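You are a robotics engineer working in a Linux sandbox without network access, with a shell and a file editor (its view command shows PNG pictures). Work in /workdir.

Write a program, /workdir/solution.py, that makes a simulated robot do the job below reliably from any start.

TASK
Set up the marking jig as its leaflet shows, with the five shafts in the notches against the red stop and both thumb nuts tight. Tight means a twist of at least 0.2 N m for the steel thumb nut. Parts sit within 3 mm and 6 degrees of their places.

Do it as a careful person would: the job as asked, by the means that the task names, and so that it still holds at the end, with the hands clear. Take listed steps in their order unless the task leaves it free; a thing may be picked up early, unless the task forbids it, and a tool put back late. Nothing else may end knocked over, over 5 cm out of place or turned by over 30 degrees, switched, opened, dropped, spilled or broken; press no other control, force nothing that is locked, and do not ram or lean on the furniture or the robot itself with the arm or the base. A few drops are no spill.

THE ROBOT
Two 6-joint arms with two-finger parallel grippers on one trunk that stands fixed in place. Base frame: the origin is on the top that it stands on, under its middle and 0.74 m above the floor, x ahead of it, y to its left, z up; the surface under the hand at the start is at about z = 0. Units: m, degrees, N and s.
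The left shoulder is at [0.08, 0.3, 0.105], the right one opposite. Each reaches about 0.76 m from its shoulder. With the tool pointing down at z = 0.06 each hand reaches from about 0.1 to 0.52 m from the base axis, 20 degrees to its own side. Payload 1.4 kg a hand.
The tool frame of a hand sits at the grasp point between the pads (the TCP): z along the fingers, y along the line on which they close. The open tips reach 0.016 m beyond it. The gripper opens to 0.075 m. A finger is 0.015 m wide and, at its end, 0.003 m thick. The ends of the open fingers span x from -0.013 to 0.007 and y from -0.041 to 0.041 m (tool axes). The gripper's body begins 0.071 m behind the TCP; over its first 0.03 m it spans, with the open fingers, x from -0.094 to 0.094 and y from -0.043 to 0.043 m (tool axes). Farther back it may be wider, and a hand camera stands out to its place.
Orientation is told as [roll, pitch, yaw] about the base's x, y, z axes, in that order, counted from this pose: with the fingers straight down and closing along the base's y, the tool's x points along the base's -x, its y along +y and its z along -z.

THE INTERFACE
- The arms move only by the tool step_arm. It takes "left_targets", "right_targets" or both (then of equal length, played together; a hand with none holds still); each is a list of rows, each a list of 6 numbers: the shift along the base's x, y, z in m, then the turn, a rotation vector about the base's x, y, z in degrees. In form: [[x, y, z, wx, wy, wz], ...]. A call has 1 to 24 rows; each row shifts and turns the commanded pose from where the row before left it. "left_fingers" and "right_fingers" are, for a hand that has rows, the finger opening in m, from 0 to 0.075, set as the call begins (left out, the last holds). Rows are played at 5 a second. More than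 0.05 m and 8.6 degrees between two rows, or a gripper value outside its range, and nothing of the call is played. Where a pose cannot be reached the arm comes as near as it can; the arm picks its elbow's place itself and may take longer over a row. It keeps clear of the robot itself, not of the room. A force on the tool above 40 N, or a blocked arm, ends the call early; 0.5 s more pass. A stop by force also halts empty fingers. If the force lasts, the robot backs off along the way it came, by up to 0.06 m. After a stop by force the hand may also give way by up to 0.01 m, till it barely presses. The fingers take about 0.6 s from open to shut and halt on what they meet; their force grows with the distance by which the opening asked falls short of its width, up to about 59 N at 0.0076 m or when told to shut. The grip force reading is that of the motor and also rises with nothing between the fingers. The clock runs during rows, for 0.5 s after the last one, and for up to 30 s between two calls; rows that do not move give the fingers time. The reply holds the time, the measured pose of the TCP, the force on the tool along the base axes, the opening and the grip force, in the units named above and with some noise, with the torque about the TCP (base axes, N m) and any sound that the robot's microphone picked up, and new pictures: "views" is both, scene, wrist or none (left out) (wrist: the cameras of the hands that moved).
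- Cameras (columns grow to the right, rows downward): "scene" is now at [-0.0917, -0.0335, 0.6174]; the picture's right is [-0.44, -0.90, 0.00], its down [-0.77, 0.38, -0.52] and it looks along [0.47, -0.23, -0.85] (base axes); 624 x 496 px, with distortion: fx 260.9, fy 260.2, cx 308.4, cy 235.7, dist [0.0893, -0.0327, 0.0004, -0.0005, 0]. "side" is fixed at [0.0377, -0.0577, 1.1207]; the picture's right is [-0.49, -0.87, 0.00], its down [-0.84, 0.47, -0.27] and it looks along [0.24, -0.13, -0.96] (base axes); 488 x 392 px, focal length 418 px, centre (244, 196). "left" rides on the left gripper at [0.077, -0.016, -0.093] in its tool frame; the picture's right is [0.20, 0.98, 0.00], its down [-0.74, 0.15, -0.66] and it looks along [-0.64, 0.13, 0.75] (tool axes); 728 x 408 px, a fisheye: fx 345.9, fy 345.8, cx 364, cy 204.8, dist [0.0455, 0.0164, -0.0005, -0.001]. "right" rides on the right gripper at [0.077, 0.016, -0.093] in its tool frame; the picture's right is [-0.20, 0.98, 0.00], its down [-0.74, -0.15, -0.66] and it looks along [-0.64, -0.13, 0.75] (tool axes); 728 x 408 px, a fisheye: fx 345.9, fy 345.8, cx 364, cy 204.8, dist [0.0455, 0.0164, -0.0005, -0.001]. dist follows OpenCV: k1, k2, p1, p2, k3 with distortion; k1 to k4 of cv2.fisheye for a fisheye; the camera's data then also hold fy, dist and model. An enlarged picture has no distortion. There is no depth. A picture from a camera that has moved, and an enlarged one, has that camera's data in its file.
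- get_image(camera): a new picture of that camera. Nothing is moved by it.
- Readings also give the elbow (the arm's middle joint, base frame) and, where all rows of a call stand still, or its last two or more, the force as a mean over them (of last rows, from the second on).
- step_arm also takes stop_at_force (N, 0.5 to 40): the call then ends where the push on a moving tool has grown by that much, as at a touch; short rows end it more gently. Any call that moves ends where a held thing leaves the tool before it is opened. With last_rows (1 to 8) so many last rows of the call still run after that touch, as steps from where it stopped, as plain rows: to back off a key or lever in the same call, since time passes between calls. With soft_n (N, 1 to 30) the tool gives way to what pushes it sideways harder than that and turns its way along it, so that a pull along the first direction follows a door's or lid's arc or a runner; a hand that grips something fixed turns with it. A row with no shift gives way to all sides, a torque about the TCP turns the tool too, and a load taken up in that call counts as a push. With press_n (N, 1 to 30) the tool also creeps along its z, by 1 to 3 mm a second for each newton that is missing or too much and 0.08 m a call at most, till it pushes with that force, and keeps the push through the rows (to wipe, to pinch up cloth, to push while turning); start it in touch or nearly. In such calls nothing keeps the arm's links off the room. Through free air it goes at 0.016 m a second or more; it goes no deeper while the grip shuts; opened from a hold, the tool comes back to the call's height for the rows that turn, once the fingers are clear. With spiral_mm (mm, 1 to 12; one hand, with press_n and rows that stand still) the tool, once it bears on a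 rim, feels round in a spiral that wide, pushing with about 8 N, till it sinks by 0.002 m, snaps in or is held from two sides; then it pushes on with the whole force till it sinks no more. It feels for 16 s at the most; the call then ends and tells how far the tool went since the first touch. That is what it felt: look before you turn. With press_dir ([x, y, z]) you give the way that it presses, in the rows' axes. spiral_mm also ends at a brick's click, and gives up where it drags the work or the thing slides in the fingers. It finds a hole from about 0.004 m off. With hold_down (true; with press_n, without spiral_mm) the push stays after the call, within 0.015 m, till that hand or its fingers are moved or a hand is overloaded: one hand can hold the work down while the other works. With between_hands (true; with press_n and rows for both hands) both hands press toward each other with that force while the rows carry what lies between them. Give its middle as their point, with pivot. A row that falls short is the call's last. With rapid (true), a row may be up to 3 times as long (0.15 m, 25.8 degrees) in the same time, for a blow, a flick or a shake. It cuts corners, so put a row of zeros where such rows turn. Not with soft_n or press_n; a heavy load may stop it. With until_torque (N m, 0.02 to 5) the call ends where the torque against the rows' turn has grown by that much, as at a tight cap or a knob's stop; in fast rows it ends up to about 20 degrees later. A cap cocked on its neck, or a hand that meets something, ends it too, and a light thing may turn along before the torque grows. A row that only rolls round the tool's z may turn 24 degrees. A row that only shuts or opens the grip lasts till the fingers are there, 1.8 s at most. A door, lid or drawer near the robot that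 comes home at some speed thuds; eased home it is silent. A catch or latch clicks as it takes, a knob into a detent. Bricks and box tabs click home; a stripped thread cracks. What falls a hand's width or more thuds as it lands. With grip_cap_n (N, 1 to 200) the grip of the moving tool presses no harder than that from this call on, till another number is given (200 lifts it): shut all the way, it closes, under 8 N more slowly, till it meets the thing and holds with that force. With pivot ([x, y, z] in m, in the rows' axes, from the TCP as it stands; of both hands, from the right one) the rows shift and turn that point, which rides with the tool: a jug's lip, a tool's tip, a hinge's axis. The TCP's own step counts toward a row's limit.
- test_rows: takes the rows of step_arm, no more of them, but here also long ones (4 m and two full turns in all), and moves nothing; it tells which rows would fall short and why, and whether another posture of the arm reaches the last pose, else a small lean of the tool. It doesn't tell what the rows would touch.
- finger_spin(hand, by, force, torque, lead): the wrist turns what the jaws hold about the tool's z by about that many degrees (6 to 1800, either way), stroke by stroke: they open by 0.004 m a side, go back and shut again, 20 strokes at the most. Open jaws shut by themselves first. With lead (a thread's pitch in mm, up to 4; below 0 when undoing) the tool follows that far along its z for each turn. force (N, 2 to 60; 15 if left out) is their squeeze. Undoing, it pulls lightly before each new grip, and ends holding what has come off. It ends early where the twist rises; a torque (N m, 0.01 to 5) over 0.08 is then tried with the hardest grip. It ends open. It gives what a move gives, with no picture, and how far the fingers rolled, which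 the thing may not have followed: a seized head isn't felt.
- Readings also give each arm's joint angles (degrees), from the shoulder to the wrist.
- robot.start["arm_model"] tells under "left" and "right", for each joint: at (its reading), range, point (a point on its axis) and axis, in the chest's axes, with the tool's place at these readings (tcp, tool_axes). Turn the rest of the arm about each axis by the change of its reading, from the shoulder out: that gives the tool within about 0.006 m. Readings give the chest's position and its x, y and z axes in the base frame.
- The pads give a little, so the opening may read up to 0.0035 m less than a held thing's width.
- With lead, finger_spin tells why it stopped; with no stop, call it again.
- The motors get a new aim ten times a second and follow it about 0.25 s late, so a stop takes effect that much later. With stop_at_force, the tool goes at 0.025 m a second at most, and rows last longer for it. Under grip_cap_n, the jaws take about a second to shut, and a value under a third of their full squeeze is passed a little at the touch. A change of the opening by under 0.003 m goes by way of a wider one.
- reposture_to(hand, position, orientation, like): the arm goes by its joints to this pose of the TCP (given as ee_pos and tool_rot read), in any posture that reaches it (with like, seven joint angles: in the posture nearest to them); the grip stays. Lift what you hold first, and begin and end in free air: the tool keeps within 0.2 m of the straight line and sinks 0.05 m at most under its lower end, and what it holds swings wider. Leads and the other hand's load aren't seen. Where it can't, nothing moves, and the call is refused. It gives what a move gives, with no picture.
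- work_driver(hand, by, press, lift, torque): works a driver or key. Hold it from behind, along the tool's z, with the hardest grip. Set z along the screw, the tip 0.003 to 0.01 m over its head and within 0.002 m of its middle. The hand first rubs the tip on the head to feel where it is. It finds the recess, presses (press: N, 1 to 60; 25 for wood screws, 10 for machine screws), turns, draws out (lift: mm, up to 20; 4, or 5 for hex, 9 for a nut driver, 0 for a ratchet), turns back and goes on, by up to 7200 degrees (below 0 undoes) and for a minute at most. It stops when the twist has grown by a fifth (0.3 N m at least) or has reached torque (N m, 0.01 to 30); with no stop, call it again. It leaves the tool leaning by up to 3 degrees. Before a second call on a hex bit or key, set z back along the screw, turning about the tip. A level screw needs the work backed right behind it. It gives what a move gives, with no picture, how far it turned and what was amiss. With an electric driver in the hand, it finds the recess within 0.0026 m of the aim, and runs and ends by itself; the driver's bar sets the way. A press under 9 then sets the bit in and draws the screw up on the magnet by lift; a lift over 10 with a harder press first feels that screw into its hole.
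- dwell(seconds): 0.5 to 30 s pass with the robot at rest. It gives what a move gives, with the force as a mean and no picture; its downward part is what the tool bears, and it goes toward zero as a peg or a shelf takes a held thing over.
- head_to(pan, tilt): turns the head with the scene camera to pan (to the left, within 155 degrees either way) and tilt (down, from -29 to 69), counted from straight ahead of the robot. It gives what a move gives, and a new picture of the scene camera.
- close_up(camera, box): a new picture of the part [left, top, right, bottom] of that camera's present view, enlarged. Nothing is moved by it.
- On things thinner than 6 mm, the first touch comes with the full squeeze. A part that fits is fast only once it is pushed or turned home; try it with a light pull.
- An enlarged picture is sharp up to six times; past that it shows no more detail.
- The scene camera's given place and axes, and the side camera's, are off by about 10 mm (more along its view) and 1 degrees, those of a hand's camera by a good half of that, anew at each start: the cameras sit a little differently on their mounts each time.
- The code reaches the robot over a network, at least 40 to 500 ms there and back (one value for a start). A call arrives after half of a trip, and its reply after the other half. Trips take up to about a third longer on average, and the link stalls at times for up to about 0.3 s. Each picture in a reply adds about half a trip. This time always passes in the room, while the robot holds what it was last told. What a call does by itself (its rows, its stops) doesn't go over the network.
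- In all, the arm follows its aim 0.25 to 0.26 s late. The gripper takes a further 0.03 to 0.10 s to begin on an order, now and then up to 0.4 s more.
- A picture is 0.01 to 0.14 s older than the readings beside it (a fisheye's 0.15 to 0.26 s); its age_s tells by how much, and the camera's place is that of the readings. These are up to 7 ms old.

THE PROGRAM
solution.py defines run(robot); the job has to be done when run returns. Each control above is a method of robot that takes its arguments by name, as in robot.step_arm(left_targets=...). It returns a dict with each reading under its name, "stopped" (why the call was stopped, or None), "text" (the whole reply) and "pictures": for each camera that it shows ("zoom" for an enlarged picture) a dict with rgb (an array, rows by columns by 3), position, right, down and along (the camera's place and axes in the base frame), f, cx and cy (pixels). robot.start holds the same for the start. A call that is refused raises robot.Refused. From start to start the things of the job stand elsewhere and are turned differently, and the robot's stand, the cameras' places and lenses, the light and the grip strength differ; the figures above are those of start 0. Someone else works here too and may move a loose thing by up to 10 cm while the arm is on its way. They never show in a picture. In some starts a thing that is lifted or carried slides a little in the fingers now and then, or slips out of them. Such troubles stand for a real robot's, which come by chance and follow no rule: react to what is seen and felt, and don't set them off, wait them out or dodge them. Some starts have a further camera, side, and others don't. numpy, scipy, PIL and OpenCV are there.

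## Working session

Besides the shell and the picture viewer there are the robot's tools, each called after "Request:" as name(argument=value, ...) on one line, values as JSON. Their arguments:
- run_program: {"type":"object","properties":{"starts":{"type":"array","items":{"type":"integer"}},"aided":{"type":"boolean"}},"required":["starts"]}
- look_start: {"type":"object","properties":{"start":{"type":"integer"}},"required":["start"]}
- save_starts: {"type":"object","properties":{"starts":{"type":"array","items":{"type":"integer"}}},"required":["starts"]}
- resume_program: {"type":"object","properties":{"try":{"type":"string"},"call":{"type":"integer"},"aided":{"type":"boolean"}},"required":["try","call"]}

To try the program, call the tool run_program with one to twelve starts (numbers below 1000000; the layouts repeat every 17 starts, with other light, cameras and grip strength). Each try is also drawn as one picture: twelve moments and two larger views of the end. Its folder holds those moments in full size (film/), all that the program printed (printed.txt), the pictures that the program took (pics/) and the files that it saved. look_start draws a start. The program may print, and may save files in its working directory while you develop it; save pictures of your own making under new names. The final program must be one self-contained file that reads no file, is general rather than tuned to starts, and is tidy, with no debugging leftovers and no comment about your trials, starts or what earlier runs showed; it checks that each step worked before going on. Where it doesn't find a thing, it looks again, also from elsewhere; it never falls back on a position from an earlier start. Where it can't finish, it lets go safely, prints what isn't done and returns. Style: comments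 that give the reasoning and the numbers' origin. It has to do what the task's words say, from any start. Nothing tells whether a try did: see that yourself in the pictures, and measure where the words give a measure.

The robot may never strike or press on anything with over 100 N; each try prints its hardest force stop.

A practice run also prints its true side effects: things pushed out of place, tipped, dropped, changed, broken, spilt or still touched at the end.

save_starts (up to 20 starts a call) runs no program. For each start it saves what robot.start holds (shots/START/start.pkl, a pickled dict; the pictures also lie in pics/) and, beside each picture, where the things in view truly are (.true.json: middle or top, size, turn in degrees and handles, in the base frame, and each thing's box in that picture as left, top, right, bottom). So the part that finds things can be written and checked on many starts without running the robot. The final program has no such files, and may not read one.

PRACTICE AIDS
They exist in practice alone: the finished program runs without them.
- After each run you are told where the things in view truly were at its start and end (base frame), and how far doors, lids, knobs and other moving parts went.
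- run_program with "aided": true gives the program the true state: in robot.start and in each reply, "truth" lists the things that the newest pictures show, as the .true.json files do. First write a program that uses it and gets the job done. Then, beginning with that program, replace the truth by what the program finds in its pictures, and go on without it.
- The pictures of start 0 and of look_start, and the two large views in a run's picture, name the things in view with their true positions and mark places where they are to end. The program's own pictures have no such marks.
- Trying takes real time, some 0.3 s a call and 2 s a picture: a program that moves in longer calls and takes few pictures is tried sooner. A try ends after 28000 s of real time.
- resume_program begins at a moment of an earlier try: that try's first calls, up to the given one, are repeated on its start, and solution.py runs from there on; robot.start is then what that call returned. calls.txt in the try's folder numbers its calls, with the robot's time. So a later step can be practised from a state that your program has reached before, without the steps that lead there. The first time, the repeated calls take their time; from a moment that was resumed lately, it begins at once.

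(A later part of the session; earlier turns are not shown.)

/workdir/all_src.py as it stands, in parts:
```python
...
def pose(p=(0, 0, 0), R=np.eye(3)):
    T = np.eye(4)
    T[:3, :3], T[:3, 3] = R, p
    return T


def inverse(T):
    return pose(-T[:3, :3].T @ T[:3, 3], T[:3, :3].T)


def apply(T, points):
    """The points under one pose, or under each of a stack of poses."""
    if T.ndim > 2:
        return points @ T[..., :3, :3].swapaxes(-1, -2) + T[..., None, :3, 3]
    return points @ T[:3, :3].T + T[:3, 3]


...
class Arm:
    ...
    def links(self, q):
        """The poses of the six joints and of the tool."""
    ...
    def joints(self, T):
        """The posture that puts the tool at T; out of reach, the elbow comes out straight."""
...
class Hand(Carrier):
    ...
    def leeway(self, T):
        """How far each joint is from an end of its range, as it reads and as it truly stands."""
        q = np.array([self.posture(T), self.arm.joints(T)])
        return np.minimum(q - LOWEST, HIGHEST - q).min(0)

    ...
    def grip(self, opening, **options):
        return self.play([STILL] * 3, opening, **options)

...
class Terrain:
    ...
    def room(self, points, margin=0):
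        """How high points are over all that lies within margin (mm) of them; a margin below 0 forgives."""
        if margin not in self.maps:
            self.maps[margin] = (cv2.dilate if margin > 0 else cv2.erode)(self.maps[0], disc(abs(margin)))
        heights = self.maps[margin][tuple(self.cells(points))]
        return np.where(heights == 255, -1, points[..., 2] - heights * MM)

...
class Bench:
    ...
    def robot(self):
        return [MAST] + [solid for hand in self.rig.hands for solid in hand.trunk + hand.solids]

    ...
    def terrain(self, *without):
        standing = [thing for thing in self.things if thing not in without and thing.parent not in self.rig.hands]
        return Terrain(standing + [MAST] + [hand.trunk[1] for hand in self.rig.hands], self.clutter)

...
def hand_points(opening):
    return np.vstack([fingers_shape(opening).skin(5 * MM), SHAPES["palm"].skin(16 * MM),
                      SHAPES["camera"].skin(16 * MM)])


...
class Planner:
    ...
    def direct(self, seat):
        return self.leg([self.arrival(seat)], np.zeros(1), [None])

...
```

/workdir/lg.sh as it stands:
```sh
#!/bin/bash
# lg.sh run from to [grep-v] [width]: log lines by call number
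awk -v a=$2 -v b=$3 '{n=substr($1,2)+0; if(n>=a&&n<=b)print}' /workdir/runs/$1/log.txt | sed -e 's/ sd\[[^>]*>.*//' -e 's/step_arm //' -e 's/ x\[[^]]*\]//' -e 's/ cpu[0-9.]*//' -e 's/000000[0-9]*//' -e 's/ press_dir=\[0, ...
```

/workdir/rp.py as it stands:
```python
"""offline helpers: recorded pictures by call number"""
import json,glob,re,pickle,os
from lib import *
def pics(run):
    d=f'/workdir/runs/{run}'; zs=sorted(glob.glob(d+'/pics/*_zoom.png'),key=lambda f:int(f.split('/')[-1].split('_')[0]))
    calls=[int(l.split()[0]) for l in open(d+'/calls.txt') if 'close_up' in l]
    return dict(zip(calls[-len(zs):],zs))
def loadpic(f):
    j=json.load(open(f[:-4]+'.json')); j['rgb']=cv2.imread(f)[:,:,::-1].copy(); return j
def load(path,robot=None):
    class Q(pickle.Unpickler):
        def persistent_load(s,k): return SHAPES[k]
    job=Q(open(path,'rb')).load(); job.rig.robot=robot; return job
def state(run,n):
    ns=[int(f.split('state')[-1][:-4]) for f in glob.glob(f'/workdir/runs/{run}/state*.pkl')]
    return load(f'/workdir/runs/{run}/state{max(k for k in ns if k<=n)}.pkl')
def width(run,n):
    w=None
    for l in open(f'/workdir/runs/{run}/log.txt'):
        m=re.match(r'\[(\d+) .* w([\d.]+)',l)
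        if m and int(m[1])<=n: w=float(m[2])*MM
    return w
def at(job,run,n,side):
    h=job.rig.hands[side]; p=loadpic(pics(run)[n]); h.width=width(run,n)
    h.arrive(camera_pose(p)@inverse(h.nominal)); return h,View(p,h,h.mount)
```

```bash
cd /workdir; ./lg.sh 012_start4 273 277 ' see \|orient' 210; cat > t25.py <<'E'
from rp import *
a=Arm(-1)
T=pose(np.array([106.4,-25,153.6])*MM,Rotation.from_euler('xyz',[-10.9,21,136.3],degrees=True).as_matrix())@DOWN
q=a.joints(T); print(q/DEG); 
for L in a.links(q): print(L[:3,3]*1e3)
print(apply(T,SHAPES['palm'].hull)*1e3)
job=state('012_start7',21); h=job.rig.hands[1]; b=job.bench
part=min(b.all('sleeve'),key=lambda p:np.linalg.norm(p.at-[.428,-.235,0]))
seat=[s for s in SEATS if s.kind=='sleeve'][0]
for seat in [s for s in SEATS if s.kind=='sleeve']:
  P=Planner(b,part); leg=P.direct(seat); tool=leg.goal@inverse(leg.grip)@leg.grip@leg.grip; tool=leg.goal@leg.grip
  print(leg.goal[:3,3],leg.hand.name,leg.hand.leeway(tool)/DEG, P.terrain.room(apply(tool,hand_points(23)),-1).min())
E
python3 t25.py; ./lg.sh 012_start7 30 39 ' see \|orient' 210
```

```text
[273] cand leaflet 0.34 s0.39 [398 720 0] z[0.00 -0.00 1.00]
[273] cand leaflet 0.21 s0.40 [359 694 -0] z[0.00 0.00 1.00]
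[273] cand nut 0.83 s0.73 [39 -140 9] z[0.05 -0.02 -1.00]
[273] cand nut 0.59 s0.47 [155 -196 31] z[0.02 0.05 -1.00]
[273] cand nut 0.55 s0.42 [234 340 34] z[-0.01 -0.02 1.00]
[273] THINGS plate[255 53 -0] board[427 353 -1] rack[279 308 1] leaflet[498 2 2] bar[254 58 51] stop[439 -171 13] rail[115 -135 11] rail[348 -192 11] shaft[164 288 6] shaft[174 184 6] shaft[281 341 20] shaft[27
[273] SAVED leg
[273] LEG nut right cost8.7 last=False from[39 -140 9] tilt37 to[230 -140 15] tilt38 grip[6 1 -9]
[273] APPROACH
[274] . f=0.036 r12[68.5 2.2 -332.1 -0.0 81.1 1.4] ->[319.7 -298.5 182.2][0.1 -30.1 -0.2] F[4 -1 4] M[-0.02 0.06 0.05] w35.8 
[275] . f=0.036 r24[-423.1 135.3 -45.4 11.9 -4.0 84.1] ->[-6.3 -38.3 190.2][21.5 -21.7 51.0] F[-0 1 0] M[0.01 0.01 -0.01] w35.8 
[276] . f=0.036 r24[119.6 22.0 -47.0 -74.7 -61.6 46.7] ->[114.1 -22.7 159.9][-11.2 20.0 134.6] F[0 -1 -1] M[0.03 0.06 0.02] w35.8 
[277] . f=0.036 r1 ->[114.1 -22.7 159.9][-11.2 20.0 134.6] F[0 -2 -0] M[0.00 0.03 0.00] w35.8 
[ 98.39  14.29  88.94  86.76 -21.43  38.05]
[  60. -300.    0.]
[  57.08 -280.21  105.  ]
[  47.58 -215.76  360.83]
[ 10.8   33.77 363.16]
[ 12.67  21.08 290.29]
[ 12.67  21.08 290.29]
[106.4 -25.  153.6]
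[[ -7.08  92.26 310.49]
 [ 44.52  78.   187.65]
 [-63.73  24.15 294.6 ]
 [-12.13   9.89 171.76]
 [ 63.11  25.18 347.76]
 [114.71  10.92 224.92]
 [  6.46 -42.93 331.87]
 [ 58.06 -57.19 209.03]]
[ 0.14 -0.2   0.03] right [104.57  48.7   35.16  22.39  79.9   84.08] 0.01466316433580481
[ 0.35 -0.21  0.03] right [127.14  89.18  60.31  23.31  79.97 112.35] 0.015014845739000894
[30] .  r4[0.2 1.9 28.9 0.0 -0.3 0.1] ->[443.9 -247.4 49.9][-2.3 -0.4 16.6] F[0 0 -1] M[-0.01 -0.06 0.01] w16.5 
[31] .  r2[0.7 0.5 3.1 0.0 -0.4 0.0] ->[444.1 -246.7 53.3][-2.4 -0.9 16.7] F[0 1 -2] M[0.02 0.03 0.04] w16.5 
[32] look tool[429.4 -236.1 53.2] held[0.2 -0.1 15.1] z[-0.01 -0.01 -1.00] sleeve@plate[182.3 -27.3 38.6] z[0.007 -0.003 1.000] TRUE[181.4 -28.4 40.0] tilt1
[32] INSERT
[33] .  r13[-285.7 46.4 81.1 0.5 -0.6 -8.2] ->[160.8 -199.3 138.9][-2.1 -2.0 8.4] F[1 -0 -0] M[0.00 0.01 0.02] w16.5 
[34] look tool[143.1 -192.8 139.6] held[0.2 -0.1 15.2] z[-0.01 -0.01 -1.00] sleeve@plate[-106.3 -1.4 124.5] z[0.007 0.016 1.000] TRUE[-107.2 -0.5 125.0] tilt1
[35] .  r5[4.7 -3.9 -38.9 1.1 -0.9 -0.1] ->[163.3 -203.7 101.0][-1.6 -2.9 8.3] F[-0 1 0] M[-0.01 -0.01 -0.04] w16.5 
[36] look tool[145.3 -197.1 101.7] held[0.2 -0.1 15.0] z[-0.01 -0.01 -1.00] sleeve@plate[-103.6 -5.5 86.8] z[-0.010 0.003 1.000] TRUE[-103.9 -5.3 87.0] tilt1
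[37] .  r2[1.2 0.7 -2.1 -0.0 0.6 -0.3] ->[165.2 -203.5 99.3][-1.2 -2.7 7.7] F[0 0 -0] M[0.01 0.02 -0.02] w16.5 
[38] .  r2[-0.8 1.2 1.4 -0.2 0.2 0.4] ->[164.5 -202.9 98.9][-1.4 -2.3 8.2] F[-0 -0 -1] M[0.01 -0.04 -0.01] w16.5 
[38] TROUBLE the sleeve has shifted too far in the fingers
[38] RECOVER
[39] .  r6[-0.5 -0.3 59.4 -0.1 0.1 -0.0] ->[164.7 -203.2 158.0][-1.2 -2.5 8.2] F[-0 -1 -2] M[-0.03 -0.03 -0.02] w16.5 
[39] SET_DOWN
```

```bash
cd /workdir; cat > solution.py <<'E'
import numpy as np
def run(robot):
    def go(tag,rows,**k):
        r=robot.step_arm(right_targets=rows,**k)
        print(tag,np.round(np.array(r['right_ee_pos'])*1e3,1),np.round(r['right_tool_rot'],1),np.round(r['right_ft_force']),r['stopped'] or '')
        return r
    S=[0]*6; P=dict(press_n=3,press_dir=[0,0,-1])
    for a in (0,20,40,60,60):
        if a: go(f'turn{a}',[[0,-0.0003*(a>0),0,0.3,0,-5]]*(a//5)+[S],**P)
        go('pull',[[0,0,0.005,0,0,0]]*3+[S]*2)
        go('down',[[0,0,-0.005,0,0,0]]*3+[S]*2)
        go('press',[S]*4,**P)
E
```

```text
(no output)
```

Request:
resume_program(try="012_start0", call=172)

```text
start 0: the program ran to its end; ended at 271 s after 19 calls; force stops 0; side effects: jig nut is still touched; picture: runs/013_start0/film.png
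truly, at the start (base frame, m): jig plate middle [0.31, -0.259, 0.033], turned 85.0 degrees; locating dowel middle [0.392, 0.063, 0.021], turned -90.0 degrees; brass sleeve middle [0.2, -0.19, 0.016], turned -47.0 degrees; notched rail middle [0.176, -0.466, 0.011], turned -101.0 degrees; locating dowel middle [0.448, 0.063, 0.021], turned -90.0 degrees; brass sleeve middle [0.423, -0.124, 0.016], turned 50.0 degrees; notched rail middle [0.325, -0.51, 0.011], turned -111.0 degrees; red stop middle [0.402, -0.536, 0.014], turned -83.0 degrees; clamp bar middle [0.422, -0.271, 0.006], turned -88.0 degrees; steel shaft middle [0.369, 0.157, 0.006], turned 67.0 degrees; steel shaft middle [0.286, 0.032, 0.02], turned -94.0 degrees; steel shaft middle [0.136, 0.019, 0.006], turned -18.0 degrees; steel shaft middle [0.282, -0.032, 0.02], turned -94.0 degrees; steel shaft middle [0.153, -0.124, 0.006], turned 58.0 degrees; steel thumb nut middle [0.368, -0.097, 0.01], turned 133.0 degrees; steel thumb nut middle [0.451, -0.009, 0.024], turned 157.0 degrees
truly, at the end (base frame, m): jig plate middle [0.31, -0.259, 0.033], turned 85.0 degrees; locating dowel middle [0.392, 0.063, 0.021], turned -90.0 degrees; brass sleeve middle [0.323, -0.155, 0.032], turned -65.0 degrees; notched rail middle [0.176, -0.466, 0.011], turned -101.0 degrees; locating dowel middle [0.448, 0.063, 0.021], turned -90.0 degrees; brass sleeve middle [0.306, -0.362, 0.032], turned 5.0 degrees; notched rail middle [0.325, -0.51, 0.011], turned -111.0 degrees; red stop middle [0.402, -0.536, 0.014], turned -83.0 degrees; clamp bar middle [0.315, -0.259, 0.051], turned -95.0 degrees; steel shaft middle [0.369, 0.157, 0.006], turned 67.0 degrees; steel shaft middle [0.286, 0.032, 0.02], turned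 -94.0 degrees; steel shaft middle [0.136, 0.019, 0.006], turned -18.0 degrees; steel shaft middle [0.282, -0.032, 0.02], turned -94.0 degrees; steel shaft middle [0.153, -0.124, 0.006], turned 58.0 degrees; steel thumb nut middle [0.306, -0.363, 0.074], turned -42.0 degrees; steel thumb nut middle [0.451, -0.009, 0.024], turned 157.0 degrees
pull [ 305.2 -364.7   92.6] [-2.2 -1.9 75.7] [-3.  1. -2.] 
down [ 307.3 -365.5   87.2] [-2.9 -2.  75.7] [-0.  1.  4.] 
press [ 307.3 -365.5   87.2] [-2.9 -2.  75.7] [0. 0. 4.] 
turn20 [ 307.1 -366.    86.2] [-3.1 -3.2 57.1] [1. 1. 7.] 
pull [ 306.  -365.7   86.9] [-2.6 -3.2 56.9] [-4.  2. -7.] 
down [ 307.3 -366.1   86.2] [-2.7 -3.3 56.7] [0. 2. 8.] 
press [ 307.3 -366.    86.3] [-2.7 -3.3 56.7] [1. 2. 6.] 
turn40 [ 307.3 -367.7   85.4] [-0.8 -5.5 16.1] [-1.  2.  6.] 
pull [ 306.2 -367.5   86.1] [-0.4 -4.7 16. ] [-4.  4. -5.] 
down [ 307.3 -368.    85.1] [-0.5 -4.9 16. ] [2. 2. 9.] 
press [ 307.3 -368.    85.2] [-0.5 -5.  16. ] [3. 2. 8.] 
turn60 [ 307.1 -371.    86.1] [  3.5  -3.9 -44.1] [2. 2. 7.] 
pull [ 306.  -370.3   87.1] [  3.4  -3.5 -44.1] [-3.  5. -6.] 
down [ 307.2 -371.    86.1] [  3.5  -3.8 -44.2] [4. 2. 6.] 
press [ 307.2 -371.2   86.1] [  3.6  -3.8 -44.3] [5. 2. 7.] 
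turn60 [ 306.4 -373.7   88.5] [   5.     1.4 -103.5] [0. 2. 5.] 
pull [ 305.7 -373.1   89.4] [   4.3    1.5 -103.5] [-1.  3. -6.] 
down [ 306.5 -373.6   88.9] [   4.5    1.5 -103.6] [2. 0. 7.] 
press [ 306.5 -373.5   88.9] [   4.5    1.5 -103.7] [ 1. -0.  6.]
```

```bash
cd /workdir; cat > solution.py <<'E'
import numpy as np
def run(robot):
    def go(tag,rows,**k):
        r=robot.step_arm(right_targets=rows,**k)
        print(tag,np.round(np.array(r['right_ee_pos'])*1e3,1),np.round(r['right_tool_rot'],1),np.round(r['right_ft_force']),np.round(r['right_ft_torque'],2),r['stopped'] or '')
        return r
    S=[0]*6
    go('rest',[S]*3)
    for a in range(7):
        go('turn',[[0,0,0,0.2,0,-3]]*2+[S]*2)
    go('open',[S]*4,right_fingers=0.036)
E
```

```text
(no output)
```

Request:
resume_program(try="012_start0", call=284)

```text
start 0: the program ran to its end; ended at 502 s after 9 calls; force stops 0; side effects: none; picture: runs/014_start0/film.png
truly, at the start (base frame, m): jig plate middle [0.31, -0.259, 0.033], turned 85.0 degrees; locating dowel middle [0.392, 0.063, 0.021], turned -90.0 degrees; brass sleeve middle [0.2, -0.19, 0.016], turned -47.0 degrees; notched rail middle [0.176, -0.466, 0.011], turned -101.0 degrees; locating dowel middle [0.448, 0.063, 0.021], turned -90.0 degrees; brass sleeve middle [0.423, -0.124, 0.016], turned 50.0 degrees; notched rail middle [0.325, -0.51, 0.011], turned -111.0 degrees; red stop middle [0.402, -0.536, 0.014], turned -83.0 degrees; clamp bar middle [0.422, -0.271, 0.006], turned -88.0 degrees; steel shaft middle [0.369, 0.157, 0.006], turned 67.0 degrees; steel shaft middle [0.286, 0.032, 0.02], turned -94.0 degrees; steel shaft middle [0.136, 0.019, 0.006], turned -18.0 degrees; steel shaft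 middle [0.282, -0.032, 0.02], turned -94.0 degrees; steel shaft middle [0.153, -0.124, 0.006], turned 58.0 degrees; steel thumb nut middle [0.368, -0.097, 0.01], turned 133.0 degrees; steel thumb nut middle [0.451, -0.009, 0.024], turned 157.0 degrees
truly, at the end (base frame, m): jig plate middle [0.31, -0.259, 0.033], turned 85.0 degrees; locating dowel middle [0.392, 0.063, 0.021], turned -90.0 degrees; brass sleeve middle [0.323, -0.155, 0.032], turned -65.0 degrees; notched rail middle [0.176, -0.466, 0.011], turned -101.0 degrees; locating dowel middle [0.448, 0.063, 0.021], turned -90.0 degrees; brass sleeve middle [0.306, -0.362, 0.032], turned 5.0 degrees; notched rail middle [0.325, -0.51, 0.011], turned -111.0 degrees; red stop middle [0.402, -0.536, 0.014], turned -83.0 degrees; clamp bar middle [0.315, -0.259, 0.051], turned -95.0 degrees; steel shaft middle [0.369, 0.157, 0.006], turned 67.0 degrees; steel shaft middle [0.286, 0.032, 0.02], turned -94.0 degrees; steel shaft middle [0.136, 0.019, 0.006], turned -18.0 degrees; steel shaft middle [0.282, -0.032, 0.02], turned -94.0 degrees; steel shaft middle [0.153, -0.124, 0.006], turned 58.0 degrees; steel thumb nut middle [0.306, -0.363, 0.067], turned 90.0 degrees; steel thumb nut middle [0.451, -0.009, 0.024], turned 157.0 degrees
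rest [ 307.5 -363.6   80.6] [-3.3 -0.5 76. ] [-0.  0. -0.] [-0.11 -0.09  0.01] 
turn [ 307.4 -363.7   80.3] [-3.3 -0.7 72.7] [-1. -1. -0.] [0.03 0.04 0.29] 
turn [ 307.6 -364.    79.9] [-3.2 -0.9 67.1] [-3. -1. -0.] [-0.02 -0.08  0.34] 
turn [ 307.6 -364.1   79.7] [-3.1 -1.4 60.5] [-0. -1.  1.] [ 0.08 -0.01  0.26] 
turn [ 308.2 -364.    79.6] [-2.8 -1.7 55.5] [ 2. -3.  0.] [0.27 0.09 0.53] 
turn [ 308.2 -364.1   79.4] [-2.5 -1.9 50.6] [ 0. -0. -0.] [0.06 0.18 0.52] 
turn [ 308.2 -364.3   79.3] [-2.2 -2.2 45.3] [-2. -1. -0.] [-0.03  0.07  0.69] 
turn [ 308.6 -364.6   78.9] [-2.1 -2.6 40.1] [-1. -0.  0.] [0.01 0.08 0.7 ] 
open [ 306.5 -363.7   78.9] [-1.8 -2.8 34.9] [-1. -0. -1.] [-0.06  0.01  0.06]
```

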